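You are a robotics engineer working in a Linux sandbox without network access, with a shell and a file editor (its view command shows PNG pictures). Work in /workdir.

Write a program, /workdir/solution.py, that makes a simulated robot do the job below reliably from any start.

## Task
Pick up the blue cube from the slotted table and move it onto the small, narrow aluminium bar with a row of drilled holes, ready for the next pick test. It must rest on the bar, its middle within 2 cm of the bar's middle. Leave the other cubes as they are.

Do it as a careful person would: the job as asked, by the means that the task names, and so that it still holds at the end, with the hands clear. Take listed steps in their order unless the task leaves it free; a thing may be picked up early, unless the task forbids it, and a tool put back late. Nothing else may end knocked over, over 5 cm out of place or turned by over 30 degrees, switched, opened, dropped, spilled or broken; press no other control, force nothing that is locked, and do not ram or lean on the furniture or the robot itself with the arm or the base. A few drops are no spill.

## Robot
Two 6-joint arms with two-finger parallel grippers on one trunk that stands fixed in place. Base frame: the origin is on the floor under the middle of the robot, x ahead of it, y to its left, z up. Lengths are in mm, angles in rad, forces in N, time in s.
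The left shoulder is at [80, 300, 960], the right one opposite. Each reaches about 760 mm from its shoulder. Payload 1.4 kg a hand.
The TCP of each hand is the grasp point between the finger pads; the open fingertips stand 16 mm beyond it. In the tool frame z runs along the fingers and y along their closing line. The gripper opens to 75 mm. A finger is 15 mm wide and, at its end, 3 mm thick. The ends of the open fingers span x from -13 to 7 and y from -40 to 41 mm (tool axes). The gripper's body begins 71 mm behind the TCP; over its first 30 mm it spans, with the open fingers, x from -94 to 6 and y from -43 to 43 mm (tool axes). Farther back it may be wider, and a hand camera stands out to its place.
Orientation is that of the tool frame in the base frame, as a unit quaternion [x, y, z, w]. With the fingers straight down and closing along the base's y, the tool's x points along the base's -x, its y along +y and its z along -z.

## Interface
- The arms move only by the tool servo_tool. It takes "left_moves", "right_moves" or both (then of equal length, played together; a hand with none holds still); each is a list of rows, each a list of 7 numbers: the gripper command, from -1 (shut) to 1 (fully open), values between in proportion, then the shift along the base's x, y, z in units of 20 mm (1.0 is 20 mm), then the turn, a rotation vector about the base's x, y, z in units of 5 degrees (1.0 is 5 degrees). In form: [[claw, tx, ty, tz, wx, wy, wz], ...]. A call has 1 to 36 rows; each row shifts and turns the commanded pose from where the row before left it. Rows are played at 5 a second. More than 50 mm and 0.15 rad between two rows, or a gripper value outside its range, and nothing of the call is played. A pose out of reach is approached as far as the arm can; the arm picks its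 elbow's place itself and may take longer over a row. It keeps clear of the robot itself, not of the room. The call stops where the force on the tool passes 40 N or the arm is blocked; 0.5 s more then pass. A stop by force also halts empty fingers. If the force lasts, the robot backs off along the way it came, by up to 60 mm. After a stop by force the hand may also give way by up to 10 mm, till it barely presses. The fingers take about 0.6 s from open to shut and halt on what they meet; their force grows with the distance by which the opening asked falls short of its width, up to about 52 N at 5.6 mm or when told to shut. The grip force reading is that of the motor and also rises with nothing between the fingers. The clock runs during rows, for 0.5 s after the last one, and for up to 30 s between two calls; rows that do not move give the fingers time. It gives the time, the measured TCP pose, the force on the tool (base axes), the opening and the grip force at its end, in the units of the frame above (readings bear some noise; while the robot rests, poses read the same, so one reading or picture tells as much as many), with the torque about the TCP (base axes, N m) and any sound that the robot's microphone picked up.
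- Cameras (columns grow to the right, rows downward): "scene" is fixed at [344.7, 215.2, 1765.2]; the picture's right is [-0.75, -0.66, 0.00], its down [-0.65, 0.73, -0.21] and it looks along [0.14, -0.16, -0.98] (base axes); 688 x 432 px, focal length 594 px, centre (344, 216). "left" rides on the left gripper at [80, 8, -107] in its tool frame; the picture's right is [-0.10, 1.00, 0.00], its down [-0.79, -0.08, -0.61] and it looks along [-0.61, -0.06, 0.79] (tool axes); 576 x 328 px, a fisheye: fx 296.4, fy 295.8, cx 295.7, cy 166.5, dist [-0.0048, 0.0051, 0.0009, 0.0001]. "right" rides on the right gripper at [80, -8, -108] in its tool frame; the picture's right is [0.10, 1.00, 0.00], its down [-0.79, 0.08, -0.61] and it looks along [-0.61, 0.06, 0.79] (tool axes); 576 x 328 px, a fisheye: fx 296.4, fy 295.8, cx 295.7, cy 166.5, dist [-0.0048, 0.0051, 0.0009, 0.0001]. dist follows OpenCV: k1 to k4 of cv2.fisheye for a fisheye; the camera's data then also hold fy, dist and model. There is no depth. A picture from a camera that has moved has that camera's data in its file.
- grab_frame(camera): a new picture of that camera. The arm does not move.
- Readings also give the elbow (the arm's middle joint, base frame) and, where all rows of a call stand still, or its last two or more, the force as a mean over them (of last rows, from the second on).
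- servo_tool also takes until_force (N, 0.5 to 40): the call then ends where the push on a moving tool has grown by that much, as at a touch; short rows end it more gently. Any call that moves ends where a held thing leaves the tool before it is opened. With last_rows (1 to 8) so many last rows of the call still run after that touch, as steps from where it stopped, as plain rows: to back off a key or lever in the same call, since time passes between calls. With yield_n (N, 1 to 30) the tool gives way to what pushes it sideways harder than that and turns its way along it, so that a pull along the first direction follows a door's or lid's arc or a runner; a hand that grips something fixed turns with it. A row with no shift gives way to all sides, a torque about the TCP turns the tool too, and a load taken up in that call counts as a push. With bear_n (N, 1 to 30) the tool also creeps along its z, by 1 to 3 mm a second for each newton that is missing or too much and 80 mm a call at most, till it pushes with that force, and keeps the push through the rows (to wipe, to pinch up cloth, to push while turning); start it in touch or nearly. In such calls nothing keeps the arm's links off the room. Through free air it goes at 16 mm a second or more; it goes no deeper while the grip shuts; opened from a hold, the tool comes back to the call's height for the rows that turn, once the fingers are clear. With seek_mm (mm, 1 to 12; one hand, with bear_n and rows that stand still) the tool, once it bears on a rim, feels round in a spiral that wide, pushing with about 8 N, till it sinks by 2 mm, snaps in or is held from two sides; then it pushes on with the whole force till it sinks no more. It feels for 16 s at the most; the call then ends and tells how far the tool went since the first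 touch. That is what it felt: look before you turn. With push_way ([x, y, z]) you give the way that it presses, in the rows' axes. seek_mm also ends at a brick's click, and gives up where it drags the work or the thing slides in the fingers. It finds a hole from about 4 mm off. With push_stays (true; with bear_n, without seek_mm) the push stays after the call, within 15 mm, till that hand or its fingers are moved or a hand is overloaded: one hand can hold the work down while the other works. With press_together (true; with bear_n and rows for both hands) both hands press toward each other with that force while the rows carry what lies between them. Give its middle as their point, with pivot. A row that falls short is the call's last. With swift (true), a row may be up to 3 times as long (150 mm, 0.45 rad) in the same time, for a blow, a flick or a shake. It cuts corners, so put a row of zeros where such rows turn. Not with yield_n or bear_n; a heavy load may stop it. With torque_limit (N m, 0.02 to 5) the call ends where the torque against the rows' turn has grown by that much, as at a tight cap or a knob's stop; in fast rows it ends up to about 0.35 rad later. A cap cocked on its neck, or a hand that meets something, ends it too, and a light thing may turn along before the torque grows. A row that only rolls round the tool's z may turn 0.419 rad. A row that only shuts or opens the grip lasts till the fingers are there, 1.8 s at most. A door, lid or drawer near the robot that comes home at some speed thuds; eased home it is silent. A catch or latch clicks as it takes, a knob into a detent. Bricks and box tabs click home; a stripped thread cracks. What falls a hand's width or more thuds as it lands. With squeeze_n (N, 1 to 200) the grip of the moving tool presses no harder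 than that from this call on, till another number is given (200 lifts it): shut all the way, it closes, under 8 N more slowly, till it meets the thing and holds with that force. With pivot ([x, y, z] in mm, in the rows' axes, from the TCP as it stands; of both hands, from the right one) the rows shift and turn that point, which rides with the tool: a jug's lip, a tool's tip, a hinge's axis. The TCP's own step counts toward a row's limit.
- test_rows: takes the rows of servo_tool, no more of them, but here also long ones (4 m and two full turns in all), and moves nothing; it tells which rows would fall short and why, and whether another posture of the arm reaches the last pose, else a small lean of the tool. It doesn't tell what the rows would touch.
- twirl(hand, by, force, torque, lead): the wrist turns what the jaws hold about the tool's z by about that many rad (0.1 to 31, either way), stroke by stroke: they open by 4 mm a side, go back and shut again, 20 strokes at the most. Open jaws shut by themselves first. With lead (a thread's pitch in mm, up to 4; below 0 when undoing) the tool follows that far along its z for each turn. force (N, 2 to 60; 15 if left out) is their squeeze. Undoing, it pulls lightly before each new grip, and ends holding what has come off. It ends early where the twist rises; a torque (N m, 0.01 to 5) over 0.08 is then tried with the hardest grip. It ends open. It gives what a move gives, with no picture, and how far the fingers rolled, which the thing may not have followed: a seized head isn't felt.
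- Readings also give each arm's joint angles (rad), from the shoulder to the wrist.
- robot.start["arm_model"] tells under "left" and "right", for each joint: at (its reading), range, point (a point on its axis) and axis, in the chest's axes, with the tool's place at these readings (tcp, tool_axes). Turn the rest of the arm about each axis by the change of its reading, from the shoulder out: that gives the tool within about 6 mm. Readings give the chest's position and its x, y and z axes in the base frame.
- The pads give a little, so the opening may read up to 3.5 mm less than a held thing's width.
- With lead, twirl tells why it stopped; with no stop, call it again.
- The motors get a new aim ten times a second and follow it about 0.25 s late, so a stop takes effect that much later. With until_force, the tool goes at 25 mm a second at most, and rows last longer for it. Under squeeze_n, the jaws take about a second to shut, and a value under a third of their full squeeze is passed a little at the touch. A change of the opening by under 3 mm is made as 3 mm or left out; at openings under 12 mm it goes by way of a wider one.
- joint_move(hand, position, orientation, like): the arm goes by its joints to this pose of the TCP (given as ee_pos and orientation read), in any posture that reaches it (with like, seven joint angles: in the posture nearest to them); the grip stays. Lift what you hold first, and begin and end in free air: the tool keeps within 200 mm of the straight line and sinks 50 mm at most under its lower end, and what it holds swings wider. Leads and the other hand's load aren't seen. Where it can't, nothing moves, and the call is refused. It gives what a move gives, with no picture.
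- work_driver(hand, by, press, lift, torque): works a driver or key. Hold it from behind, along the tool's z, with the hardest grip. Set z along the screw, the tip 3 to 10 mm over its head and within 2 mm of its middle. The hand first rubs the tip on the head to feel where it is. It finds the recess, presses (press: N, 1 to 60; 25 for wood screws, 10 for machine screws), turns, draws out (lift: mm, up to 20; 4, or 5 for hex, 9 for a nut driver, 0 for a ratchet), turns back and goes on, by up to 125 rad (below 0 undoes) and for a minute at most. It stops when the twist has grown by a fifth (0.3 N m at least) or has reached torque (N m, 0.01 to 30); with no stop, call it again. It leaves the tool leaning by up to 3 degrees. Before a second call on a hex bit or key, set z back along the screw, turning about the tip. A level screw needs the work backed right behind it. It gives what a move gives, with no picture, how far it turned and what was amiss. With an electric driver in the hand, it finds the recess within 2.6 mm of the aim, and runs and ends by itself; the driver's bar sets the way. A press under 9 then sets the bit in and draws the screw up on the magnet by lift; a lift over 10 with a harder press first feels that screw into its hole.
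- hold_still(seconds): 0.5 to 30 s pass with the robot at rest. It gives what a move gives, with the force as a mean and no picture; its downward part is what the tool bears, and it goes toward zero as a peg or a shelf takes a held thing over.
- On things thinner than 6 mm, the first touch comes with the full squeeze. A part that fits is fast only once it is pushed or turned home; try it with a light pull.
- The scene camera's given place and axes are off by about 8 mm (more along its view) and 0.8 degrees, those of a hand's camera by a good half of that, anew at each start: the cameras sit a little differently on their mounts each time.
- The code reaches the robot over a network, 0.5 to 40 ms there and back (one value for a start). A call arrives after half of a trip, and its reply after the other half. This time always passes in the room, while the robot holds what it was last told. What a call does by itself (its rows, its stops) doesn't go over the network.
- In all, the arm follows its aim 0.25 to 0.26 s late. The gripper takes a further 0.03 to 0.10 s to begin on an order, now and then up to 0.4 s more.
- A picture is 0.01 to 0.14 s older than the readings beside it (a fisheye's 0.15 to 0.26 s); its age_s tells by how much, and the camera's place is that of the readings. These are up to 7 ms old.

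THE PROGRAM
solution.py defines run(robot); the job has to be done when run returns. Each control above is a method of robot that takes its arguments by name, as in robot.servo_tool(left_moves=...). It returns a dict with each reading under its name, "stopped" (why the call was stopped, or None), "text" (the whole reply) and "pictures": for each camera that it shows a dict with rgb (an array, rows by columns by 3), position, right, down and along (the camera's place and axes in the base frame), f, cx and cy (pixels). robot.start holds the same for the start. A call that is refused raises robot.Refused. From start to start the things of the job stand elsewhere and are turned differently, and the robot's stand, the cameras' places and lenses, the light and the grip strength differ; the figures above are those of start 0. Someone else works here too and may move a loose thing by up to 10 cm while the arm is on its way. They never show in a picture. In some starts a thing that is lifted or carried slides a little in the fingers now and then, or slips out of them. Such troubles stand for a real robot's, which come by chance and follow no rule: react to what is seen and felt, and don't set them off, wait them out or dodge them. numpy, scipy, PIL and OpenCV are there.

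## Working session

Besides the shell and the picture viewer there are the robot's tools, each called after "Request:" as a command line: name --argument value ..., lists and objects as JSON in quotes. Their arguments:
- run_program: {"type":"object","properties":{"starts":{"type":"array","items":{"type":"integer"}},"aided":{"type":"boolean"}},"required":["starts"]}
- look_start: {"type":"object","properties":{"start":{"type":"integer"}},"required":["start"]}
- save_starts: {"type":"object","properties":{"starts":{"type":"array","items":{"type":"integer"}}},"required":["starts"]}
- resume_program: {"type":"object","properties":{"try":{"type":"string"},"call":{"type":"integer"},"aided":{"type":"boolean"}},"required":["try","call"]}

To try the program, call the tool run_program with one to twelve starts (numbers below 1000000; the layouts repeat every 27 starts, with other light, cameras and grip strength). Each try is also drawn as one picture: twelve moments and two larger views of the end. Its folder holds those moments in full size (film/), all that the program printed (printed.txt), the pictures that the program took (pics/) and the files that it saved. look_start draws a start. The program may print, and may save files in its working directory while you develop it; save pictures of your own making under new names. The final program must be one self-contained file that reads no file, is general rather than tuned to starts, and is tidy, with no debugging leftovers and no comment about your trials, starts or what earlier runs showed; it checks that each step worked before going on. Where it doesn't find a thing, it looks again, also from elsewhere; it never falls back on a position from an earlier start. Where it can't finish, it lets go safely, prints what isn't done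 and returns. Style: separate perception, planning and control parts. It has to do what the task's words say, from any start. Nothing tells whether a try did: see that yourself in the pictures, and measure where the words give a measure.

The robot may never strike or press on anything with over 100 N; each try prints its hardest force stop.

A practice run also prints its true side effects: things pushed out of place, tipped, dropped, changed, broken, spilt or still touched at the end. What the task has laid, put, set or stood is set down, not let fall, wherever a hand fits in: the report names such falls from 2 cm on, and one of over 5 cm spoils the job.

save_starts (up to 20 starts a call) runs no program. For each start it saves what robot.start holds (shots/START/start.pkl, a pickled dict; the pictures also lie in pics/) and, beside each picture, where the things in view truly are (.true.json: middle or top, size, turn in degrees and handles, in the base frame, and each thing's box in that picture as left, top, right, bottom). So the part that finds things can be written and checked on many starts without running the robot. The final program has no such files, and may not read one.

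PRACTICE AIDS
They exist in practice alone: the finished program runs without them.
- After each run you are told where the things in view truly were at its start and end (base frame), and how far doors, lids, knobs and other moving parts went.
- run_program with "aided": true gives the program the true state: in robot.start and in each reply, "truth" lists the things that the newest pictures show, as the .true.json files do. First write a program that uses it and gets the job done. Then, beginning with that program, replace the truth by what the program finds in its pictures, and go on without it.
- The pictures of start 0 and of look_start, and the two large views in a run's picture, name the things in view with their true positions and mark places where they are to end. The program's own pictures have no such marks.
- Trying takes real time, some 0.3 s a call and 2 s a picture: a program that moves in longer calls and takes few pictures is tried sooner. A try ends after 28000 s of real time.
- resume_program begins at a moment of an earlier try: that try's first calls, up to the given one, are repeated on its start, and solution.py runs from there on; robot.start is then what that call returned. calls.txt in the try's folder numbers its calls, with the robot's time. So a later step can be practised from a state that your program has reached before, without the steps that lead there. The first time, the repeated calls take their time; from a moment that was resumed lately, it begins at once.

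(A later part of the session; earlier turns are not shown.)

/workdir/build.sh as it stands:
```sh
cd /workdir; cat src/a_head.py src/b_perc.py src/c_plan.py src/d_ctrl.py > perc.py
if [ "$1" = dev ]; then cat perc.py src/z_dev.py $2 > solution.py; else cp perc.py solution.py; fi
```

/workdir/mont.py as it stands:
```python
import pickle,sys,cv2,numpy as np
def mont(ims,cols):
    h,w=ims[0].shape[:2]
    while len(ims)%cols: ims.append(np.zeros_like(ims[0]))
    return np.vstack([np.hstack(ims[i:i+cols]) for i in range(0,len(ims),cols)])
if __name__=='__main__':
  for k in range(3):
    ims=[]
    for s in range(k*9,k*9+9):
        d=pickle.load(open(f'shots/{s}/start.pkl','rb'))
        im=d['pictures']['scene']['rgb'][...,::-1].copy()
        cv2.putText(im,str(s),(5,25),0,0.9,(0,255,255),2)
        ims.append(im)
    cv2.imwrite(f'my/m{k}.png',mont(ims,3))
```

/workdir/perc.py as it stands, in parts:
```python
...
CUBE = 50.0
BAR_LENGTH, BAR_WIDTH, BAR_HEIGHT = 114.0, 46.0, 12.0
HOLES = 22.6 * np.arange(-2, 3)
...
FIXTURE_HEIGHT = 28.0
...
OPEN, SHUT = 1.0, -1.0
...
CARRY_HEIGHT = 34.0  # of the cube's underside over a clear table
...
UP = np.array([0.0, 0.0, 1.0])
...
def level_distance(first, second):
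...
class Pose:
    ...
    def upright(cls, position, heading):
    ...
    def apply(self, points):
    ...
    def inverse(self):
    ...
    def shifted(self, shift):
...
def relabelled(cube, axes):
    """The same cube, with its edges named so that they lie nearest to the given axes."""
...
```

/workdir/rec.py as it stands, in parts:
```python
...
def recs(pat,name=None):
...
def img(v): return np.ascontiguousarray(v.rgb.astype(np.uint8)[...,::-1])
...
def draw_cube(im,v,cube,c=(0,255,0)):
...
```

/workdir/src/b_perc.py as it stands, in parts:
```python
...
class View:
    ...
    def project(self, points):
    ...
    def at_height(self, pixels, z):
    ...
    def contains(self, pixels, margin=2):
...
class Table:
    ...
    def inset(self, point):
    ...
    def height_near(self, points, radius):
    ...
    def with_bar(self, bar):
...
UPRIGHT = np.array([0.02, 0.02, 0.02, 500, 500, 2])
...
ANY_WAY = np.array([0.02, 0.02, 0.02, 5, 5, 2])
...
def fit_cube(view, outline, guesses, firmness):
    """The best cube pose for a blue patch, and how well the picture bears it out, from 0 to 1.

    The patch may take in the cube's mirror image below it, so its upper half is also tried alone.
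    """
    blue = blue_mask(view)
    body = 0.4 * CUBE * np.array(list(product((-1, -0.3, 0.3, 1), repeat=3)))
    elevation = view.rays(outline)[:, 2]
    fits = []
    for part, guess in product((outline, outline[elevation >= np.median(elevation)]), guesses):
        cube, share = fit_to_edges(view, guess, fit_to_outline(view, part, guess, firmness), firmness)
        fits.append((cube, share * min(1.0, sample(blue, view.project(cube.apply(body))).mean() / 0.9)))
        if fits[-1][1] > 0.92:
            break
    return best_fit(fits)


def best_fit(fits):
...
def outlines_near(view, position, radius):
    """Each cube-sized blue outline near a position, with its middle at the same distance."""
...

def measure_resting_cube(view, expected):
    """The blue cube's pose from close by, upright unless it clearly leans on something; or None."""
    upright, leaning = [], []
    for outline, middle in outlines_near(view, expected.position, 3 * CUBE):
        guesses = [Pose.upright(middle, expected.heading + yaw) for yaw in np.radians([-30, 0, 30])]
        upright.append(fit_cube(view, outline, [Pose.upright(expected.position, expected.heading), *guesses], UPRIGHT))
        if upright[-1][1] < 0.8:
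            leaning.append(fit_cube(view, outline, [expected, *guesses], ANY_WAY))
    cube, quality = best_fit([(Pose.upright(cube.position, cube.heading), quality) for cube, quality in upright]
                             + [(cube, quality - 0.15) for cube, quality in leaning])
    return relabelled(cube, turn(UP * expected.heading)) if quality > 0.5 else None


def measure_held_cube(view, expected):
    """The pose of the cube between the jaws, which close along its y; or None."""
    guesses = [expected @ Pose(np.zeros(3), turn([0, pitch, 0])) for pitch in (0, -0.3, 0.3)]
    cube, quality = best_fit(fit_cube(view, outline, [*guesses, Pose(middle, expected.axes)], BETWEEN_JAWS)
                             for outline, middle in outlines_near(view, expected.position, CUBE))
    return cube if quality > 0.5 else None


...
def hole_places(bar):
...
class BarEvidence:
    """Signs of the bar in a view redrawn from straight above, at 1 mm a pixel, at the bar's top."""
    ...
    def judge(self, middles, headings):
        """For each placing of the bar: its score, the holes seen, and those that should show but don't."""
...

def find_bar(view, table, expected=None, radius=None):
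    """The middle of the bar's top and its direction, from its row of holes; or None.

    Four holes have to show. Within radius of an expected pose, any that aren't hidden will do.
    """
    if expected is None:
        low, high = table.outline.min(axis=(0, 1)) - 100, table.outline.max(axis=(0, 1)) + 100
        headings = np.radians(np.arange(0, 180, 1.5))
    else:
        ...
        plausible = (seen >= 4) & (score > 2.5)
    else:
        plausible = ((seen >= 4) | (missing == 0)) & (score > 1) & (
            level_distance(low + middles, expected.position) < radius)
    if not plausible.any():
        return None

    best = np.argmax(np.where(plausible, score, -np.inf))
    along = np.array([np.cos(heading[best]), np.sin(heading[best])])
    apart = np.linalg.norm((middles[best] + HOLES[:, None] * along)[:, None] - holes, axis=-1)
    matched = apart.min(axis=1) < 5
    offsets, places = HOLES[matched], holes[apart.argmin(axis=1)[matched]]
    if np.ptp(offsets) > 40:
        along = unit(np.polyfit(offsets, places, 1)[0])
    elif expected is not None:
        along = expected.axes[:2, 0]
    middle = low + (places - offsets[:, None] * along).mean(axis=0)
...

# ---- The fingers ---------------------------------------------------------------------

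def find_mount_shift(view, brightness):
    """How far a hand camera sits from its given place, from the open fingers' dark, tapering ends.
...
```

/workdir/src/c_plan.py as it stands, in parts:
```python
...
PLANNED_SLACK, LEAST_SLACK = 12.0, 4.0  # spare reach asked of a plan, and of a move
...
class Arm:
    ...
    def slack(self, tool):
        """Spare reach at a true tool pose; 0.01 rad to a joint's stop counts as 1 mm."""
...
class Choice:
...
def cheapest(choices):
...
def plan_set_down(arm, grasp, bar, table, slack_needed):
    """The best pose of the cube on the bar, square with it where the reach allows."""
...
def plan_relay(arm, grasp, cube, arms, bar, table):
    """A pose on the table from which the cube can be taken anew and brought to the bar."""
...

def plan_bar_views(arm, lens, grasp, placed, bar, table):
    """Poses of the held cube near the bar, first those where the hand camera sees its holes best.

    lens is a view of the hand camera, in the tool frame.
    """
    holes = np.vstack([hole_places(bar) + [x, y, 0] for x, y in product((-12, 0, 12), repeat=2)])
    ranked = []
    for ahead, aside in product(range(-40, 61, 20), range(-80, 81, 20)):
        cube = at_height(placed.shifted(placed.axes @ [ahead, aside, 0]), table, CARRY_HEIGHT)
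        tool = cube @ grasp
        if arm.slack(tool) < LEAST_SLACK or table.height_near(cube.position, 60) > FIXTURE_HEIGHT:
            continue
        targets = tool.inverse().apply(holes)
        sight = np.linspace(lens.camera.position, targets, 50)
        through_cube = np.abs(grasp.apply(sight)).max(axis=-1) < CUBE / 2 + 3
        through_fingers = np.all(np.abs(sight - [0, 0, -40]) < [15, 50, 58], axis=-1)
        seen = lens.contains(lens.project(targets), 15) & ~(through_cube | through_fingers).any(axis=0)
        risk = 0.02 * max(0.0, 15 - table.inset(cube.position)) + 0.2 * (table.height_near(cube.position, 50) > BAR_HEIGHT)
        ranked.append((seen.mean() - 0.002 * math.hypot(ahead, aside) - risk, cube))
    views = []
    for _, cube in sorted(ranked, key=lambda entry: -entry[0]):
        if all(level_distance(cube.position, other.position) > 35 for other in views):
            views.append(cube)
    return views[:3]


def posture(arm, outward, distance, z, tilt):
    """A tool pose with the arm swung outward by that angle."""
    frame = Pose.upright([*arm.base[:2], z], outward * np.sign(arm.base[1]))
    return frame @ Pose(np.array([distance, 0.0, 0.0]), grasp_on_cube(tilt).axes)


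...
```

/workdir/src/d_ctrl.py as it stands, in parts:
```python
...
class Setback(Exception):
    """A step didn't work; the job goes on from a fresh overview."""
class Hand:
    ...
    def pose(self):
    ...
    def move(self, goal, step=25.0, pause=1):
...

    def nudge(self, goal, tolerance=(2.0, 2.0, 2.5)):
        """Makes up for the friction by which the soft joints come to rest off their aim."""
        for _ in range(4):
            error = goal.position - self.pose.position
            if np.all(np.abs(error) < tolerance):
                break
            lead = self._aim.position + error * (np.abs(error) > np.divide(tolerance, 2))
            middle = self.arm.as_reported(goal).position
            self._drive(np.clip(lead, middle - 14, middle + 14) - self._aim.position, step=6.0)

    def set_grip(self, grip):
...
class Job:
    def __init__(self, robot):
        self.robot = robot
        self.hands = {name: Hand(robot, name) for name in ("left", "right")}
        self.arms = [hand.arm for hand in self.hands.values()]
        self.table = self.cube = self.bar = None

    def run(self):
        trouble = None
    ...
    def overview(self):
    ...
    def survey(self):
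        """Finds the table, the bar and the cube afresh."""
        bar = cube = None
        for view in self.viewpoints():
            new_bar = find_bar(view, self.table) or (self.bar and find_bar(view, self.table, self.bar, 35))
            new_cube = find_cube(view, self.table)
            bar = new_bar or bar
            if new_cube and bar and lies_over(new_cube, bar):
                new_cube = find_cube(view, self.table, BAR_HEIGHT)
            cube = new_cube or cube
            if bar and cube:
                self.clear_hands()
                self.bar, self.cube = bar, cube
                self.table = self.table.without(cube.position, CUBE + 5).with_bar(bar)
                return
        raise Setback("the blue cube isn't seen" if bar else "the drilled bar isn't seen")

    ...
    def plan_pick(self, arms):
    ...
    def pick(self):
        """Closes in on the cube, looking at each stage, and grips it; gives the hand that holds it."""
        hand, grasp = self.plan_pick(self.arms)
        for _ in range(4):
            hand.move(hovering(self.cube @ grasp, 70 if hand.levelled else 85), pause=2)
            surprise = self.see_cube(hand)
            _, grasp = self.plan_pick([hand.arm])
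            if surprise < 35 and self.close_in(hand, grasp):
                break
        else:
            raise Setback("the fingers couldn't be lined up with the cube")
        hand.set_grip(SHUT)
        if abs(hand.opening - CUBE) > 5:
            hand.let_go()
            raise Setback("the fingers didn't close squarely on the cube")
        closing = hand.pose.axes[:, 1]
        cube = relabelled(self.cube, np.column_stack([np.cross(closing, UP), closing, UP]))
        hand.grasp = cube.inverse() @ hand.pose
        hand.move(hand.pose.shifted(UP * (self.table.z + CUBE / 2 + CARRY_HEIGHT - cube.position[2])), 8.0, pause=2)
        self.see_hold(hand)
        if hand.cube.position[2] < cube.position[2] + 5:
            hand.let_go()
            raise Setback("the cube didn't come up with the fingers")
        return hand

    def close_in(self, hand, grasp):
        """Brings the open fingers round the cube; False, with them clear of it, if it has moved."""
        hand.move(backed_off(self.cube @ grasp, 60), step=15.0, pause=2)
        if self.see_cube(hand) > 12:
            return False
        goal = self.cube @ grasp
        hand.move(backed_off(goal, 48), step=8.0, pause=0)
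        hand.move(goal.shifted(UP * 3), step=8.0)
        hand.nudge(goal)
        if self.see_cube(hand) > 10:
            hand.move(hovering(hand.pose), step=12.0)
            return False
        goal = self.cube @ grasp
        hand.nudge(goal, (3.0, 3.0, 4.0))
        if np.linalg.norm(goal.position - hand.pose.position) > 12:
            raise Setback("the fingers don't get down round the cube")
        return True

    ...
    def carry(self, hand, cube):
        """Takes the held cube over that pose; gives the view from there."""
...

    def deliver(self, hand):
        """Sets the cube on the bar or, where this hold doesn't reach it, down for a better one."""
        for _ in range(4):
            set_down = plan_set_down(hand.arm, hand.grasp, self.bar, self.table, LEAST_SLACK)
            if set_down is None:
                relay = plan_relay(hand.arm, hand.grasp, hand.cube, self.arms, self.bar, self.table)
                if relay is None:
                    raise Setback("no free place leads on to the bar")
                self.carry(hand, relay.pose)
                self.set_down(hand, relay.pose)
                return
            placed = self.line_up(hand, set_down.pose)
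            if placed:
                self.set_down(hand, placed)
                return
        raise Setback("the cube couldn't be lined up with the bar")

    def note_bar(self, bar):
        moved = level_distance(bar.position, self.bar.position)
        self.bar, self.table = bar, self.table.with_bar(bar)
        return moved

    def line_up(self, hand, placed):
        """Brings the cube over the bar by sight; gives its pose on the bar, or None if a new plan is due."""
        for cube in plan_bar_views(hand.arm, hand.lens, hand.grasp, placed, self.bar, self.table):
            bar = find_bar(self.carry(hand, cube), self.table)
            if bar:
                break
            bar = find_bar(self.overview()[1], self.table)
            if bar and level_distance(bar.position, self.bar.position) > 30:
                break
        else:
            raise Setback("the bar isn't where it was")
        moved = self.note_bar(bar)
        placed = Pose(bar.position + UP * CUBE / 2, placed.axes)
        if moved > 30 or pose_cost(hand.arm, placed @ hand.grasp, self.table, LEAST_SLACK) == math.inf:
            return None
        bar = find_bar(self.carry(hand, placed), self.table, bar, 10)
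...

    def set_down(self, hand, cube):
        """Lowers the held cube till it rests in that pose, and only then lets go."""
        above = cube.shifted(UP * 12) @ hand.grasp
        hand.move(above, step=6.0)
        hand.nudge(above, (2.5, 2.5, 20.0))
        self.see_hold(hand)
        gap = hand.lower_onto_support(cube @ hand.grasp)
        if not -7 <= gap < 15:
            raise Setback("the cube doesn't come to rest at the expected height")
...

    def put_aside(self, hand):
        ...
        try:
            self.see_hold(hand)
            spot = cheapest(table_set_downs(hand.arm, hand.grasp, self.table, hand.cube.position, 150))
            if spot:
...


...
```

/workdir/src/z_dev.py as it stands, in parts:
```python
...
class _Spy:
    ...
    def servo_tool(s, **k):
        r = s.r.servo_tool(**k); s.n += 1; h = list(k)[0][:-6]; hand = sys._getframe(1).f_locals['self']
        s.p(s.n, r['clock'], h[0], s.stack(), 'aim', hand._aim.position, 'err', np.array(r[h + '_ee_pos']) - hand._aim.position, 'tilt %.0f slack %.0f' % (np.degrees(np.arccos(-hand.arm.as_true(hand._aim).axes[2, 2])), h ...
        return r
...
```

```bash
cd /workdir; python - <<'E'
p='src/b_perc.py'; s=open(p).read()
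s=s.replace("if fits[-1][1] > 0.92:","if fits[-1][1] > 0.88:")
old=s[s.index("def measure_resting_cube"):s.index("def measure_held_cube")]
new='''def measure_resting_cube(view, expected):
    """The blue cube's pose from close by, upright unless it clearly leans on something; or None."""
    patches = [(outline, [Pose.upright(middle, expected.heading + yaw) for yaw in np.radians([0, -30, 30])])
               for outline, middle in outlines_near(view, expected.position, 3 * CUBE)]
    level = Pose.upright(expected.position, expected.heading)
    cube, quality = best_fit(fit_cube(view, outline, [level, *guesses], UPRIGHT) for outline, guesses in patches)
    fits = [(cube and Pose.upright(cube.position, cube.heading), quality)]
    if quality < 0.8:
        for outline, guesses in patches:
            cube, quality = fit_cube(view, outline, [expected, *guesses], ANY_WAY)
            fits.append((cube, quality - 0.15))
    cube, quality = best_fit(fits)
    return relabelled(cube, level.axes) if quality > 0.5 else None


'''
s=s.replace(old,new)
old=s[s.index("def find_bar("):s.index("    along = np.array([np.cos(heading[best])")]
new='''def find_bar(view, table, expected=None, doubt=15.0):
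    """The middle of the bar's top and its direction, from its row of holes; or None.

    Four holes have to show. Near an expected pose, which may be off by about doubt, any that
    aren't hidden will do. A row that fits about as well shifted by one hole isn't taken.
    """
    if expected is None:
        low, high = table.outline.min(axis=(0, 1)) - 100, table.outline.max(axis=(0, 1)) + 100
        headings = np.radians(np.arange(0, 180, 1.5))
    else:
        low, high = expected.position[:2] - 120, expected.position[:2] + 120
        headings = expected.heading + np.radians(np.arange(-9, 9.1, 1.0))
    evidence = BarEvidence(view, np.array([*low, table.z + BAR_HEIGHT]), (high - low).astype(int))
    holes = evidence.holes()
    if not len(holes):
        return None
    hole, offset, heading = (grid.ravel() for grid in np.meshgrid(np.arange(len(holes)), HOLES, headings))
    middles = holes[hole] - offset[:, None] * np.column_stack([np.cos(heading), np.sin(heading)])
    score, seen, missing = evidence.judge(middles, heading)
    plausible = (seen >= 4) & (score > 3.2)
    if expected is not None:
        plausible |= (missing == 0) & (score > 1)
        score -= level_distance(low + middles, expected.position) / doubt
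    best = np.argmax(score)
    lead = score[best] - score[level_distance(middles, middles[best]) > 12].max(initial=-0.5)
    if not plausible[best] or lead < (0.8 if expected or seen[best] == 5 else 1.5):
        return None

'''
s=s.replace(old,new)
s=s.replace('''

# ---- The fingers''','''

def locate_bar(view, table, expected, doubt=15.0):
    """The bar where it is expected, if anywhere, or else wherever it shows; or None."""
    return (expected and find_bar(view, table, expected, doubt)) or find_bar(view, table)


# ---- The fingers''')
open(p,'w').write(s)

p='src/c_plan.py'; s=open(p).read()
old=s[s.index("def plan_bar_views"):s.index("def posture(")]
new='''def plan_bar_views(arm, lens, grasp, placed, bar, table):
    """Poses of the held cube from which to look for the bar: right over it, then on different sides.

    lens is a view of the hand camera, in the tool frame.
    """
    yield placed
    holes = np.vstack([hole_places(bar) + [x, y, 0] for x, y in product((-8, 0, 8), repeat=2)])
    choices = []
    for ahead, aside in product(range(-40, 61, 20), range(-80, 81, 20)):
        cube = at_height(placed.shifted(placed.axes @ [ahead, aside, 0]), table, CARRY_HEIGHT)
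        tool = cube @ grasp
        beneath = table.height_near(cube.position, 55)
        if arm.slack(tool) < LEAST_SLACK or beneath > FIXTURE_HEIGHT:
            continue
        targets = tool.inverse().apply(holes)
        sight = np.linspace(lens.camera.position, targets, 50)
        through_cube = np.abs(grasp.apply(sight)).max(axis=-1) < CUBE / 2 + 3
        through_fingers = np.all(np.abs(sight - [0, 0, -40]) < [15, 50, 58], axis=-1)
        hidden = ~lens.contains(lens.project(targets), 15) | (through_cube | through_fingers).any(axis=0)
        risk = 0.02 * max(0.0, 15 - table.inset(cube.position)) + 0.2 * (beneath > BAR_HEIGHT)
        if hidden.mean() + risk < 0.9:
            choices.append(Choice(hidden.mean() + risk + 0.002 * math.hypot(ahead, aside), cube, arm))
    for _ in range(3):
        if choices:
            cube = cheapest(choices).pose
            choices = [choice for choice in choices if level_distance(choice.pose.position, cube.position) > 65]
            yield cube


'''
s=s.replace(old,new)
open(p,'w').write(s)

p='src/d_ctrl.py'; s=open(p).read()
s=s.replace("new_bar = find_bar(view, self.table) or (self.bar and find_bar(view, self.table, self.bar, 35))","new_bar = locate_bar(view, self.table, self.bar)")
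old=s[s.index("    def deliver(self, hand):"):s.index("    def set_down(self, hand, cube):")]
new='''    def deliver(self, hand):
        """Sets the cube on the bar or, where this hold doesn't reach it, down for a better one."""
        bar, doubt = self.bar.shifted(self.parallax), 15.0
        for _ in range(5):
            choice = plan_set_down(hand.arm, hand.grasp, bar, self.table, LEAST_SLACK)
            if choice is None:
                choice = plan_relay(hand.arm, hand.grasp, hand.cube, self.arms, bar, self.table)
                if choice is None:
                    raise Setback("no free place leads on to the bar")
                return self.set_down(hand, choice.pose)
            expected, bar = bar, self.see_bar(hand, choice.pose, bar, doubt)
            if level_distance(bar.position, expected.position) < 4:
                return self.set_down(hand, choice.pose.shifted(bar.position - expected.position))
            doubt = 8.0
        raise Setback("the cube couldn't be lined up with the bar")

    def see_bar(self, hand, placed, expected, doubt):
        """Carries the cube to the bar and finds that with the hand camera, or at least from above."""
        from_above = None
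        for cube in plan_bar_views(hand.arm, hand.lens, hand.grasp, placed, expected, self.table):
            bar = locate_bar(self.carry(hand, cube), self.table, expected, doubt)
            if bar:
                if level_distance(bar.position, expected.position) > 20:
                    self.note_bar(bar.shifted(-self.parallax))
                return bar
            from_above = find_bar(self.overview()[1], self.table) or from_above
            if from_above and level_distance(from_above.position, self.bar.position) > 10:
                break
        if from_above is None:
            raise Setback("the bar isn't where it was")
        self.note_bar(from_above)
        return from_above.shifted(self.parallax)

    def note_bar(self, bar):
        self.bar, self.table = bar, self.table.with_bar(bar)

'''
s=s.replace(old,new)
s=s.replace('''        above = cube.shifted(UP * 12) @ hand.grasp
''','''        if level_distance(hand.cube.position, cube.position) > 15:
            self.carry(hand, cube)
        above = cube.shifted(UP * 12) @ hand.grasp
''')
s=s.replace('''        self.table = self.cube = self.bar = None
''','''        self.table = self.cube = self.bar = None
        self.parallax = np.zeros(3)  # from where the scene camera puts things to where the working hand finds them
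''')
s=s.replace('''        hand, grasp = self.plan_pick(self.arms)
''','''        hand, grasp = self.plan_pick(self.arms)
        surveyed = self.cube.position
''')
s=s.replace('''        hand.set_grip(SHUT)
''','''        self.parallax = (self.cube.position - surveyed) * [1, 1, 0] * (level_distance(self.cube.position, surveyed) < 30)
        hand.set_grip(SHUT)
''')
s=s.replace("hand.cube.position, 150))","hand.cube.position, 300))")
s=s.replace("def nudge(self, goal, tolerance=(2.0, 2.0, 2.5)):","def nudge(self, goal, tolerance=(3.0, 3.0, 4.0)):").replace("hand.nudge(goal, (3.0, 3.0, 4.0))","hand.nudge(goal)")
s=s.replace("hand.move(goal.shifted(UP * 3), step=8.0)","hand.move(goal.shifted(-UP), step=8.0)")
s=s.replace("self.parallax","self.offset")
open(p,'w').write(s)
E
sed -i 's/hand.arm.slack/hand.arm.slack/' src/z_dev.py; sh build.sh dev; python t2.py 2>&1 | tail -5 | cut -c1-200
```

```text
mean [19.5 -4.   0.   0.3 -0.2  0.4  0.  -0.1  0.1  0.2  0.1  0.4]
std [11.5  8.9  0.5  5.4  5.7  1.1  1.9  0.8  0.5  0.   0.1  0.1]
max [39.  18.7  1.2 10.2 11.8  2.7  4.7  2.5  1.3  0.2  0.2  0.5]
[ 1.2 -0.4 -1.2] [4.  3.2 5.3]
```

Request:
run_program --starts '[1,2,6,7,8,11,15,16,19,20,21,23]' --aided true

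```text
start 1: the program ran to its end; ended at 43 s after 34 calls; force stops 0; side effects: none; picture: runs/005_start1/film.png
truly, at the start (base frame, mm): blue cube middle [487.0, -149.0, 875.0], turned -35.0 degrees; drilled aluminium bar middle [395.0, 21.0, 856.0], turned 147.0 degrees; red cube middle [702.0, -224.0, 875.0], turned 68.0 degrees; white cube middle [777.0, -373.0, 875.0], turned 65.0 degrees
truly, at the end (base frame, mm): blue cube middle [393.0, 22.0, 887.0], turned -32.0 degrees; drilled aluminium bar middle [395.0, 21.0, 856.0], turned 147.0 degrees
Done: the blue cube rests on the bar, 2 mm from its middle.

start 2: the program ran to its end; ended at 48 s after 38 calls; force stops 0; side effects: none; picture: runs/005_start2/film.png
truly, at the start (base frame, mm): blue cube middle [588.0, 51.0, 875.0], turned 129.0 degrees; drilled aluminium bar middle [452.0, 95.0, 856.0], turned 141.0 degrees; red cube middle [752.0, -174.0, 875.0], turned 68.0 degrees; white cube middle [827.0, -323.0, 875.0], turned 65.0 degrees
truly, at the end (base frame, mm): blue cube middle [455.0, 95.0, 887.0], turned 141.0 degrees; drilled aluminium bar middle [452.0, 95.0, 856.0], turned 141.0 degrees
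Done: the blue cube rests on the bar, 4 mm from its middle.

start 6: the program ran to its end; ended at 56 s after 41 calls; force stops 0; side effects: none; picture: runs/005_start6/film.png
truly, at the start (base frame, mm): blue cube middle [412.0, -179.0, 875.0], turned 40.0 degrees; drilled aluminium bar middle [502.0, 146.0, 856.0], turned 129.0 degrees; red cube middle [702.0, -224.0, 875.0], turned 68.0 degrees; white cube middle [777.0, -373.0, 875.0], turned 65.0 degrees
truly, at the end (base frame, mm): blue cube middle [504.0, 145.0, 887.0], turned 39.0 degrees; drilled aluminium bar middle [502.0, 146.0, 856.0], turned 129.0 degrees
Done: the blue cube rests on the bar, 3 mm from its middle.

start 7: the program ran to its end; ended at 43 s after 32 calls; force stops 0; side effects: none; picture: runs/005_start7/film.png
truly, at the start (base frame, mm): blue cube middle [533.0, -123.0, 875.0], turned 38.0 degrees; drilled aluminium bar middle [421.0, 79.0, 856.0], turned 178.0 degrees; red cube middle [702.0, -174.0, 875.0], turned 68.0 degrees; white cube middle [777.0, -323.0, 875.0], turned 65.0 degrees
truly, at the end (base frame, mm): blue cube middle [422.0, 79.0, 887.0], turned 88.0 degrees; drilled aluminium bar middle [421.0, 79.0, 856.0], turned 178.0 degrees
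Done: the blue cube rests on the bar, 1 mm from its middle.

start 8: the program ran to its end; ended at 46 s after 35 calls; force stops 0; side effects: none; picture: runs/005_start8/film.png
truly, at the start (base frame, mm): blue cube middle [517.0, -18.0, 875.0], turned 97.0 degrees; drilled aluminium bar middle [386.0, 95.0, 856.0], turned -120.0 degrees; red cube middle [702.0, -124.0, 875.0], turned 68.0 degrees; white cube middle [777.0, -273.0, 875.0], turned 65.0 degrees
truly, at the end (base frame, mm): blue cube middle [387.0, 95.0, 887.0], turned 150.0 degrees; drilled aluminium bar middle [386.0, 95.0, 856.0], turned -120.0 degrees
Done: the blue cube rests on the bar, 3 mm from its middle.

start 11: the program ran to its end; ended at 39 s after 28 calls; force stops 0; side effects: none; picture: runs/005_start11/film.png
truly, at the start (base frame, mm): blue cube middle [536.0, -42.0, 875.0], turned -153.0 degrees; drilled aluminium bar middle [395.0, 61.0, 856.0], turned 147.0 degrees; red cube middle [702.0, -224.0, 875.0], turned 68.0 degrees; white cube middle [777.0, -373.0, 875.0], turned 65.0 degrees
truly, at the end (base frame, mm): blue cube middle [395.0, 61.0, 887.0], turned -122.0 degrees; drilled aluminium bar middle [395.0, 61.0, 856.0], turned 147.0 degrees
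Done: the blue cube rests on the bar, 0 mm from its middle.

start 15: the program ran to its end; ended at 123 s after 73 calls; force stops 0; side effects: none; picture: runs/005_start15/film.png
truly, at the start (base frame, mm): blue cube middle [480.0, -204.0, 875.0], turned -115.0 degrees; drilled aluminium bar middle [659.0, 89.0, 856.0], turned -113.0 degrees; red cube middle [802.0, -174.0, 875.0], turned 68.0 degrees
truly, at the end (base frame, mm): blue cube middle [669.0, 99.0, 887.0], turned -108.0 degrees; drilled aluminium bar middle [665.0, 99.0, 856.0], turned -110.0 degrees
Setback: the cube didn't come up with the fingers.
Setback: the cube didn't come up with the fingers.
Setback: the cube didn't come up with the fingers.
Done: the blue cube rests on the bar, 5 mm from its middle.

start 16: the program ran to its end; ended at 47 s after 32 calls; force stops 0; side effects: none; picture: runs/005_start16/film.png
truly, at the start (base frame, mm): blue cube middle [581.0, -313.0, 875.0], turned 156.0 degrees; drilled aluminium bar middle [519.0, 154.0, 856.0], turned 37.0 degrees; red cube middle [802.0, -224.0, 875.0], turned 68.0 degrees
truly, at the end (base frame, mm): blue cube middle [519.0, 155.0, 887.0], turned -143.0 degrees; drilled aluminium bar middle [519.0, 154.0, 856.0], turned 37.0 degrees
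Done: the blue cube rests on the bar, 1 mm from its middle.

start 19: the program ran to its end; ended at 44 s after 34 calls; force stops 0; side effects: none; picture: runs/005_start19/film.png
truly, at the start (base frame, mm): blue cube middle [465.0, -76.0, 875.0], turned 114.0 degrees; drilled aluminium bar middle [434.0, 35.0, 856.0], turned -66.0 degrees; red cube middle [702.0, -224.0, 875.0], turned 68.0 degrees; white cube middle [777.0, -373.0, 875.0], turned 65.0 degrees
truly, at the end (base frame, mm): blue cube middle [433.0, 37.0, 887.0], turned 115.0 degrees; drilled aluminium bar middle [434.0, 35.0, 856.0], turned -66.0 degrees
Done: the blue cube rests on the bar, 1 mm from its middle.

start 20: the program ran to its end; ended at 80 s after 62 calls; force stops 0; side effects: none; picture: runs/005_start20/film.png
truly, at the start (base frame, mm): blue cube middle [637.0, -116.0, 875.0], turned -32.0 degrees; drilled aluminium bar middle [577.0, 283.0, 856.0], turned 112.0 degrees; red cube middle [752.0, -124.0, 875.0], turned 68.0 degrees; white cube middle [827.0, -273.0, 875.0], turned 65.0 degrees
truly, at the end (base frame, mm): blue cube middle [576.0, 281.0, 887.0], turned 22.0 degrees; drilled aluminium bar middle [577.0, 283.0, 856.0], turned 112.0 degrees
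Done: the blue cube rests on the bar, 2 mm from its middle.

start 21: the program ran to its end; ended at 81 s after 62 calls; force stops 0; side effects: none; picture: runs/005_start21/film.png
truly, at the start (base frame, mm): blue cube middle [666.0, -111.0, 875.0], turned -17.0 degrees; drilled aluminium bar middle [552.0, 188.0, 856.0], turned 43.0 degrees; red cube middle [702.0, -224.0, 875.0], turned 68.0 degrees; white cube middle [777.0, -373.0, 875.0], turned 65.0 degrees
truly, at the end (base frame, mm): blue cube middle [554.0, 189.0, 887.0], turned 44.0 degrees; drilled aluminium bar middle [552.0, 188.0, 856.0], turned 43.0 degrees
Done: the blue cube rests on the bar, 2 mm from its middle.

start 23: the program ran to its end; ended at 39 s after 26 calls; force stops 0; side effects: none; picture: runs/005_start23/film.png
truly, at the start (base frame, mm): blue cube middle [636.0, -1.0, 875.0], turned -10.0 degrees; drilled aluminium bar middle [669.0, 102.0, 856.0], turned -59.0 degrees; red cube middle [802.0, -124.0, 875.0], turned 68.0 degrees
truly, at the end (base frame, mm): blue cube middle [665.0, 101.0, 887.0], turned -18.0 degrees; drilled aluminium bar middle [669.0, 102.0, 856.0], turned -59.0 degrees
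Done: the blue cube rests on the bar, 4 mm from its middle.
```

```bash
cd /workdir; grep -v 'park' runs/005_start15/trace.txt | sed 's/measure_//; s/array//' | cut -c1-190
```

```text
    5 fit_slots scene (([-0.2,  1.3, -1. ]), 956.6, 8.8)
    5 find_bar scene [661.5  95.6 851.2] 67 lean 0.0 true [659.0, 89.0, 856.0] -113.0 tilt 0 ERR [ 2.5  6.6 -4.8] -0.0 0.4s
    5 find_cube scene [ 481.9 -197.8  864.2] 64 lean 0.0 true [480.0, -204.0, 875.0] -115.0 tilt 0 ERR [  1.9   6.2 -10.8] -1.1 0.2s
6 14.2 l pick/move aim [ 364.  -140.1  951.2] err [-2.6  3.3  1. ] tilt 51 slack 98 F [-2.0, 6.4, -0.9] 74.9  
    7 fit_slots left (([ 4. ,  0.4, -0.7]), 129.1, 10.3)
    7 resting_cube left [ 473.9 -212.3  881.8] 66 lean 0.0 true [480.0, -204.0, 875.0] -115.0 tilt 0 ERR [-6.1 -8.3  6.8] 1.0 0.2s
8 16.9 l pick/close_in/move aim [ 426.  -191.   915.9] err [-2.6 -0.3  5.6] tilt 51 slack 52 F [-4.2, 5.5, 0.4] 74.9  
    9 fit_slots left None
    9 resting_cube left [ 479.3 -209.2  886.5] 66 lean 0.0 true [480.0, -204.0, 875.0] -115.0 tilt 0 ERR [-0.7 -5.2 11.5] 0.7 0.9s
10 18.9 l pick/close_in/move aim [ 440.  -191.4  913.1] err [-3.3  1.   6.9] tilt 51 slack 46 F [-3.9, 5.8, -1.2] 74.9  
11 21.1 l pick/close_in/move aim [ 474.  -206.8  881.9] err [-2.3 -1.   6.9] tilt 51 slack 24 F [-4.8, 6.8, -0.7] 74.9  
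12 22.2 l pick/close_in/nudge aim [ 476.2 -206.8  876. ] err [-4.1 -0.1  7.3] tilt 51 slack 24 F [-2.7, 4.3, 0.3] 74.9  
    13 fit_slots left None
    13 resting_cube left [ 477.9 -209.2  890.1] 61 lean 0.0 true [480.0, -204.0, 875.0] -115.0 tilt 0 ERR [-2.1 -5.2 15.1] -4.4 0.5s
14 23.7 l pick/close_in/nudge aim [ 477.8 -206.8  880.5] err [-2.8 -0.   6. ] tilt 51 slack 22 F [-7.9, 11.4, -0.8] 74.9  
15 25.0 l pick/set_grip aim [ 477.8 -206.8  880.5] err [-1.5 -1.8  7.1] tilt 51 slack 22 F [2.0, -2.4, 2.2] 49.1  
16 26.3 l pick/move aim [ 476.3 -208.6  895.8] err [-1.6  1.  -7.4] tilt 52 slack 22 F [3.0, -5.0, -0.7] 49.1  
    17 fit_slots left (([0.4, 1.5, 0.3]), 49.8, -9.7)
    17 held_cube left [ 477.1 -210.7  877.6] -29 lean 4.2 true [479.0, -205.0, 875.0] -114.0 tilt 0 ERR [-1.9 -5.7  2.6] -5.0 0.4s
18 28.1 l pick/let_go/set_grip aim [ 476.3 -208.6  895.8] err [-1.8  1.4 -7.7] tilt 50 slack 22 F [1.6, -2.4, -0.4] 74.9  
    21 fit_slots scene (([-0.2,  1.3, -1. ]), 956.3, 8.5)
    21 find_bar scene [661.6  95.3 851.5] 67 lean 0.0 true [659.0, 89.0, 856.0] -113.0 tilt 0 ERR [ 2.6  6.3 -4.5] -0.1 0.0s
    21 find_cube scene [ 481.3 -199.1  864.5] -26 lean 0.0 true [479.0, -205.0, 875.0] -114.0 tilt 0 ERR [  2.3   5.9 -10.5] -1.6 0.2s
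22 42.3 l pick/move aim [ 386.5 -153.7  944.1] err [0.1 3.8 0.9] tilt 48 slack 88 F [-1.2, 2.2, -0.7] 74.9  
    23 fit_slots left (([-0.8, -2.2, -1.2]), 107.6, -2.0)
    23 resting_cube left [ 472.3 -213.9  876.5] -24 lean 0.0 true [479.0, -205.0, 875.0] -114.0 tilt 0 ERR [-6.7 -8.9  1.5] -0.5 0.2s
24 44.4 l pick/close_in/move aim [ 422.6 -191.3  922.9] err [-2.8  1.9  0.6] tilt 54 slack 58 F [-3.1, 4.9, -0.2] 74.9  
    25 fit_slots left (([0.5, 0. , 0.9]), 73.8, -4.3)
    25 resting_cube left [ 478.5 -211.   872.6] -24 lean 0.0 true [479.0, -205.0, 875.0] -114.0 tilt 0 ERR [-0.5 -6.  -2.4] -0.3 0.5s
26 46.1 l pick/close_in/move aim [ 437.7 -192.6  916.7] err [-2.4  2.1  2.6] tilt 54 slack 54 F [-5.7, 8.2, -0.1] 74.9  
27 48.2 l pick/close_in/move aim [ 473.  -208.6  887.5] err [-1.5 -0.4  2.8] tilt 54 slack 31 F [-5.3, 6.4, -0.3] 74.9  
    28 resting_cube left [ 478.2 -209.3  875.4] -27 lean 0.0 true [479.0, -205.0, 875.0] -114.0 tilt 0 ERR [-0.8 -4.3  0.4] -2.9 0.3s
29 49.8 l pick/set_grip aim [ 473.  -208.6  887.5] err [-1.  -0.5  3.7] tilt 54 slack 31 F [-0.3, -0.8, 1.9] 49.1  
30 51.6 l pick/move aim [ 472.  -209.1  914.3] err [ -3.    3.9 -19.3] tilt 55 slack 27 F [-3.3, 2.3, -3.3] 49.1  
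    31 fit_slots left (([0.2, 0.5, 0.3]), 44.2, -2.6)
    31 held_cube left [ 474.5 -208.9  876. ] -27 lean 1.1 true [476.0, -204.0, 878.0] -113.0 tilt 2 ERR [-1.5 -4.9 -2. ] -3.5 0.0s
32 53.0 l pick/let_go/set_grip aim [ 472.  -209.1  914.3] err [ -2.5   3.5 -18.2] tilt 54 slack 27 F [1.6, -2.3, -0.4] 74.9  
    35 fit_slots scene (([-0.2,  1.3, -1. ]), 956.4, 8.6)
    35 find_bar scene [661.6  95.5 851.4] 67 lean 0.0 true [659.0, 89.0, 856.0] -113.0 tilt 0 ERR [ 2.6  6.5 -4.6] -0.0 0.0s
    35 find_cube scene [ 478.1 -197.7  864.4] -23 lean 0.0 true [476.0, -204.0, 875.0] -112.0 tilt 0 ERR [  2.1   6.3 -10.6] -1.5 0.2s
36 67.2 l pick/move aim [ 378.  -154.2  949.2] err [ 2.3  5.2 -1.9] tilt 51 slack 91 F [-3.8, 6.0, -1.6] 74.9  
    37 fit_slots left (([-0.5,  0.1, -0.4]), 112.5, 12.3)
    37 resting_cube left [ 471.1 -213.   879.3] -22 lean 0.0 true [476.0, -204.0, 875.0] -112.0 tilt 0 ERR [-4.9 -9.   4.3] -0.2 0.1s
38 69.4 l pick/close_in/move aim [ 420.6 -192.4  921.7] err [-2.2  1.4  0.8] tilt 54 slack 58 F [-2.8, 3.9, 0.2] 74.9  
    39 fit_slots left (([0.5, 1.2, 0.5]), 86.4, 5.7)
    39 resting_cube left [ 475.1 -208.4  880.5] -21 lean 6.2 true [476.0, -204.0, 875.0] -112.0 tilt 0 ERR [-0.9 -4.4  5.5] 1.4 0.7s
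40 71.3 l pick/close_in/move aim [ 437.1 -193.3  917.6] err [-1.7  1.3  2. ] tilt 48 slack 36 F [-6.2, 8.1, -1.5] 74.9  
41 73.4 l pick/close_in/move aim [ 470.2 -206.4  884.5] err [-0.4  0.7  1.2] tilt 48 slack 17 F [-4.6, 7.4, 0.1] 74.9  
    42 fit_slots left (([-0.1, -0.8, -0.5]), 45.3, -13.8)
    42 resting_cube left [ 476.  -207.3  874.9] -19 lean 0.0 true [476.0, -204.0, 875.0] -112.0 tilt 0 ERR [ 0.  -3.3 -0.1] 2.8 0.4s
43 75.1 l pick/close_in/nudge aim [ 470.2 -206.4  891.2] err [-0.5  0.9  0. ] tilt 49 slack 16 F [-5.3, 7.0, -0.4] 74.9  
44 76.6 l pick/set_grip aim [ 470.2 -206.4  891.2] err [-0.5  0.8  0.1] tilt 49 slack 16 F [-0.8, 0.8, -0.1] 49.4  
45 78.2 l pick/move aim [ 469.7 -205.6  914.7] err [ -2.    3.9 -11.9] tilt 49 slack 13 F [-2.7, 3.9, -2.8] 49.4  
    46 fit_slots left (([ 0.1, -2.5,  0.1]), 49.4, -15.6)
    46 held_cube left [ 473.9 -202.9  876.4] -19 lean 1.3 true [474.0, -200.0, 886.0] -112.0 tilt 1 ERR [-0.1 -2.9 -9.6] 2.8 0.2s
47 79.8 l pick/let_go/set_grip aim [ 469.7 -205.6  914.7] err [-0.8  2.8 -7.6] tilt 51 slack 13 F [-2.5, 2.7, -1.2] 74.9  
    50 fit_slots scene (([-0.2,  1.3, -1. ]), 956.5, 8.7)
    50 find_bar scene [661.5  95.6 851.3] 67 lean 0.0 true [659.0, 89.0, 856.0] -113.0 tilt 0 ERR [ 2.5  6.6 -4.7] 0.0 0.0s
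    50 find_cube scene [ 468.  -183.3  864.3] -9 lean 0.0 true [466.0, -189.0, 875.0] -99.0 tilt 0 ERR [  2.    5.7 -10.7] -0.3 0.2s
51 94.1 l pick/move aim [ 357.5 -165.2  961.1] err [ 1.6  6.  -0.3] tilt 54 slack 58 F [-1.8, 6.3, -0.6] 74.9  
    52 fit_slots left None
    52 resting_cube left [ 463.3 -197.6  859.6] -10 lean 0.0 true [466.0, -189.0, 875.0] -99.0 tilt 0 ERR [ -2.7  -8.6 -15.4] -0.5 0.1s
53 96.2 l pick/close_in/move aim [ 409.5 -188.6  921.6] err [-0.9  3.8  0.2] tilt 54 slack 36 F [-3.6, 6.2, -0.9] 74.9  
    54 fit_slots left (([ 0.4, -0.3,  0.1]), 62.8, 1.8)
    54 resting_cube left [ 465.7 -194.1  863.9] -9 lean 0.0 true [466.0, -189.0, 875.0] -99.0 tilt 0 ERR [ -0.3  -5.1 -11.1] 0.3 0.9s
55 98.1 l pick/close_in/move aim [ 421.4 -187.3  916.4] err [-1.5  3.2 -0.3] tilt 54 slack 33 F [-4.1, 5.9, -0.8] 74.9  
56 100.3 l pick/close_in/move aim [ 459.7 -193.2  887.2] err [0.2 1.2 0.9] tilt 54 slack 20 F [-4.4, 7.2, -0.8] 74.9  
    57 resting_cube left [ 465.2 -194.3  864.5] -10 lean 0.0 true [466.0, -189.0, 875.0] -99.0 tilt 0 ERR [ -0.8  -5.3 -10.5] -0.9 0.2s
58 101.9 l pick/set_grip aim [ 459.7 -193.2  887.2] err [0.5 0.7 1.2] tilt 54 slack 20 F [0.2, 0.5, 1.4] 49.4  
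59 103.8 l pick/move aim [ 460.2 -192.5  922.2] err [-0.3  1.  -2.6] tilt 54 slack 13 F [-3.3, 5.5, -1.3] 49.1  
    60 fit_slots left (([-0.2,  0.3, -0. ]), 60.9, 0.4)
    60 held_cube left [ 464.7 -193.2  890.9] -10 lean 1.8 true [466.0, -188.0, 901.0] -98.0 tilt 1 ERR [ -1.3  -5.2 -10.1] -1.8 0.2s
61 110.0 l deliver/see_bar/carry/move aim [654.   87.3 926.1] err [ 0.7  2.  -1.8] tilt 53 slack 56 F [-6.3, 1.0, -0.8] 49.1  
    62 fit_slots left (([-1.5, -0.4,  0.6]), 67.9, -1.4)
    62 held_cube left [659.3  86.4 887.8] -22 lean 1.8 true [660.0, 85.0, 898.0] -110.0 tilt 1 ERR [ -0.7   1.4 -10.2] -1.6 0.0s
    62 find_bar left [663.2 102.1 851.3] 70 lean 0.0 true [665.0, 99.0, 856.0] -110.0 tilt 0 ERR [-1.8  3.1 -4.7] -0.1 0.0s
63 110.9 l deliver/see_bar/carry/move aim [653.9  89.7 933.6] err [-0.7  1.3 -9.3] tilt 53 slack 54 F [-5.8, 1.6, -1.4] 49.1  
64 112.2 l deliver/see_bar/carry/move aim [658.  104.7 933.8] err [ 0.6 -0.8  0.7] tilt 52 slack 49 F [-5.7, 1.0, -0.8] 49.1  
    65 fit_slots left (([-0.1,  0. , -0.2]), 80.9, 0.5)
    65 held_cube left [662.5 101.7 896.8] -20 lean 3.3 true [664.0, 99.0, 909.0] -108.0 tilt 1 ERR [ -1.5   2.7 -12.2] -2.3 0.1s
    65 find_bar left [663.5 102.5 851.3] 70 lean 0.0 true [665.0, 99.0, 856.0] -110.0 tilt 0 ERR [-1.5  3.5 -4.7] 0.4 0.0s
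66 113.8 l deliver/set_down/move aim [657.8 105.4 924.5] err [  2.3  -1.1 -10. ] tilt 56 slack 66 F [6.2, -2.1, 0.7] 49.1  
    67 fit_slots left (([ 0. , -0. ,  0.1]), 54.9, -1.4)
    67 held_cube left [665.3 101.7 877.6] -20 lean 2.8 true [666.0, 100.0, 888.0] -108.0 tilt 1 ERR [ -0.7   1.7 -10.4] -1.9 0.0s
68 114.6 l deliver/set_down/lower_onto_support aim [657.8 105.4 921.5] err [ 2.8 -0.9 -7.2] tilt 56 slack 67 F [4.8, -2.9, 0.0] 49.1  
69 115.5 l deliver/set_down/lower_onto_support aim [657.8 105.4 918.5] err [ 4.1 -1.4 -3.6] tilt 56 slack 68 F [11.0, -3.5, 0.2] 49.1  
70 116.8 l deliver/set_down/let_go/set_grip aim [657.8 105.4 918.5] err [ 4.1 -1.5 -3.9] tilt 56 slack 68 F [3.2, -1.6, -1.0] 74.9  
    73 fit_slots scene (([-0.2,  1.3, -1. ]), 956.6, 8.8)
    73 find_bar scene [666.7 104.6 851.2] 70 lean 0.0 true [665.0, 99.0, 856.0] -110.0 tilt 0 ERR [ 1.7  5.6 -4.8] 0.3 0.0s
    73 find_cube scene [675.3 105.6 864.2] -18 lean 0.0 true [669.0, 99.0, 887.0] -108.0 tilt 0 ERR [  6.3   6.6 -22.8] 0.2 0.2s
    73 find_cube scene [671.4 105.1 876.2] -17 lean 0.0 true [669.0, 99.0, 887.0] -108.0 tilt 0 ERR [  2.4   6.1 -10.8] 0.5 0.2s
```

View /workdir/runs/005_start15/film.png

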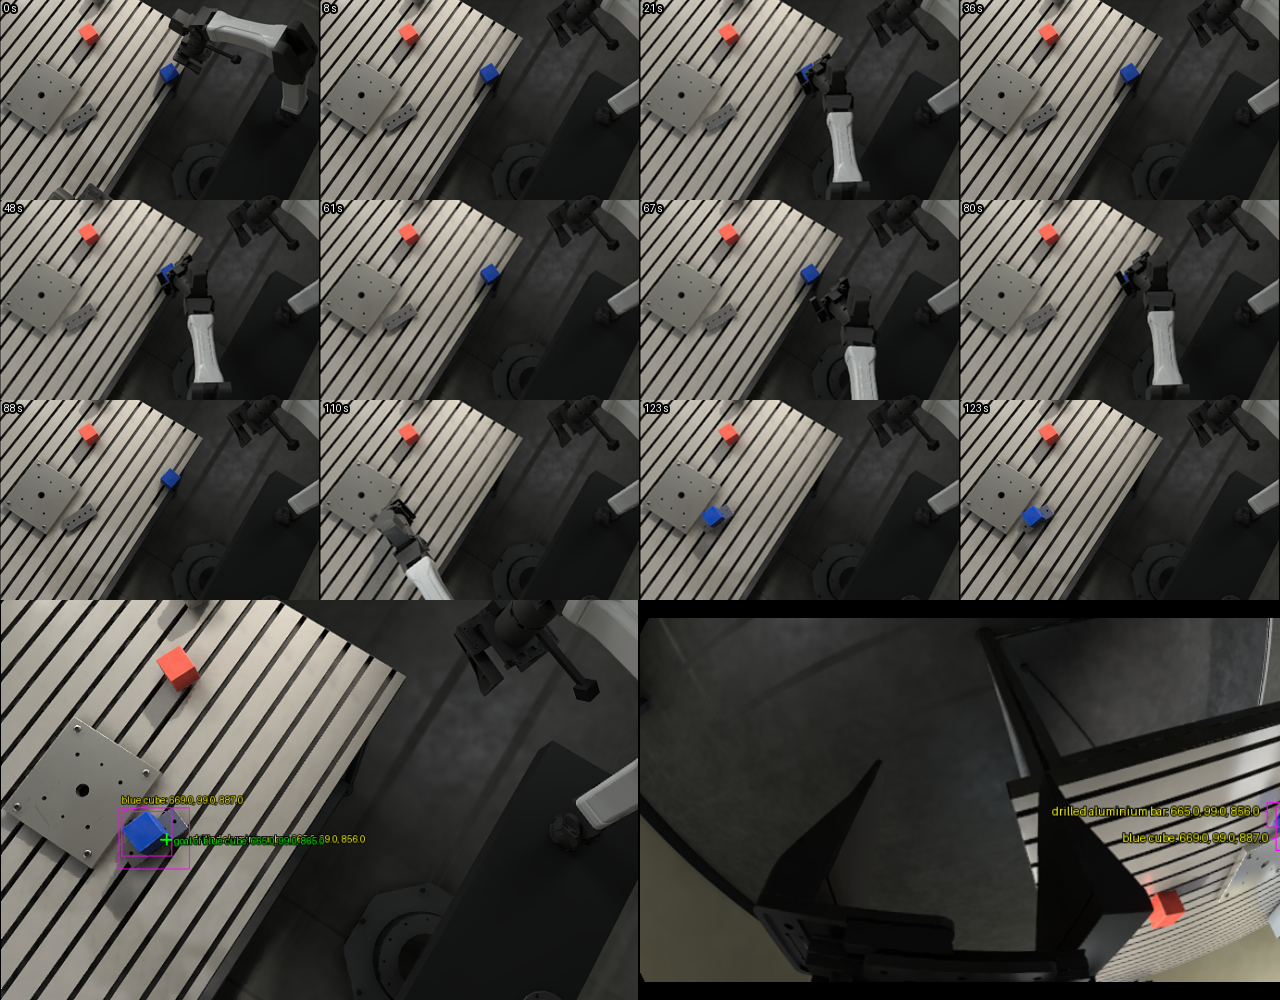

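```bash
cd /workdir; cat > t7.py <<'E'
from rec import *
ims=[]
for nm in ('measure_resting_cube','measure_held_cube'):
  for r,n,a,o,t in recs('005_start15',nm):
    if n in (7,9,13,23,39,42,52,60,62):
        im=img(a[0]); 
        if o: draw_cube(im,a[0],o)
        cv2.putText(im,f'{r} {n}',(5,20),0,0.6,(0,255,255)); ims.append(im)
cv2.imwrite('my/fp.png',mont(ims,3))
E
python t7.py; for d in runs/005_start*; do echo $d $(grep -E 'find_cube|measure_' $d/trace.txt | sed -E 's/.*ERR \[ *[-0-9.]+ +[-0-9.]+ +([-0-9.]+) *\].*/\1/' | cut -c1-6 | head -16); done; grep -c 'fit_slots.*None' runs/005*/trace.txt
```

```text
runs/005_start1 2.6 0.8 1.2 1.9 2. 1.3 0.9 0.8 -9.6 2.4
runs/005_start11 -13.3 -15. -14.9 -14.1 -12.8 17 19 -25.7 -13.7
runs/005_start15 -10.8 6.8 11.5 15.1 2.6 -10.5 1.5 -2.4 0.4 -2. -10.6 4.3 5.5 -0.1 -9.6 -10.7
runs/005_start16 -7.2 -8.7 -7.3 -7.4 -5.7 -6.9 -7.3 -6.4 -19.5 -7.5
runs/005_start19 -8.2 -10.9 -10.2 -8.9 -8.7 -8.8 -9.3 -8.8 -19.9 -7.9
runs/005_start2 -8. -8.9 -8.5 -10. -7.6 -8.1 -8.1 -8.9 -8.8 -19.7 -7.7
runs/005_start20 1.7 0.1 1. 2.2 1.9 1.3 2.2 1.7 0.4 0.6 1.4 1.6 1.3 0.8 1.2 -10.4
runs/005_start21 0.2 -1.4 -0.3 0.1 1. 0.3 1.3 0.4 -1.1 -0.3 0.3 0.3 0.2 0. 0.3 -11.6
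runs/005_start23 0.6 -1. -0. 1. 1.4 0.3 1.6 -11.3 0.7
runs/005_start6 -11.3 -12.6 -12.4 -11.6 -11.5 -11.1 -11.8 -11. -11.7 -11.4 -11.8 -23.5 -11.5
runs/005_start7 -3.9 -6.1 -5.6 -4.5 -4.5 -4.2 -3.9 -15.8 -3.8
runs/005_start8 -9.3 -10.7 -10.8 -9.7 -10.2 -9.9 -10.3 -10. -19.7 -7.7
runs/005_start1/trace.txt:0
runs/005_start11/trace.txt:0
runs/005_start15/trace.txt:3
runs/005_start16/trace.txt:0
runs/005_start19/trace.txt:0
runs/005_start2/trace.txt:0
runs/005_start20/trace.txt:0
runs/005_start21/trace.txt:0
runs/005_start23/trace.txt:0
runs/005_start6/trace.txt:0
runs/005_start7/trace.txt:0
runs/005_start8/trace.txt:0
```

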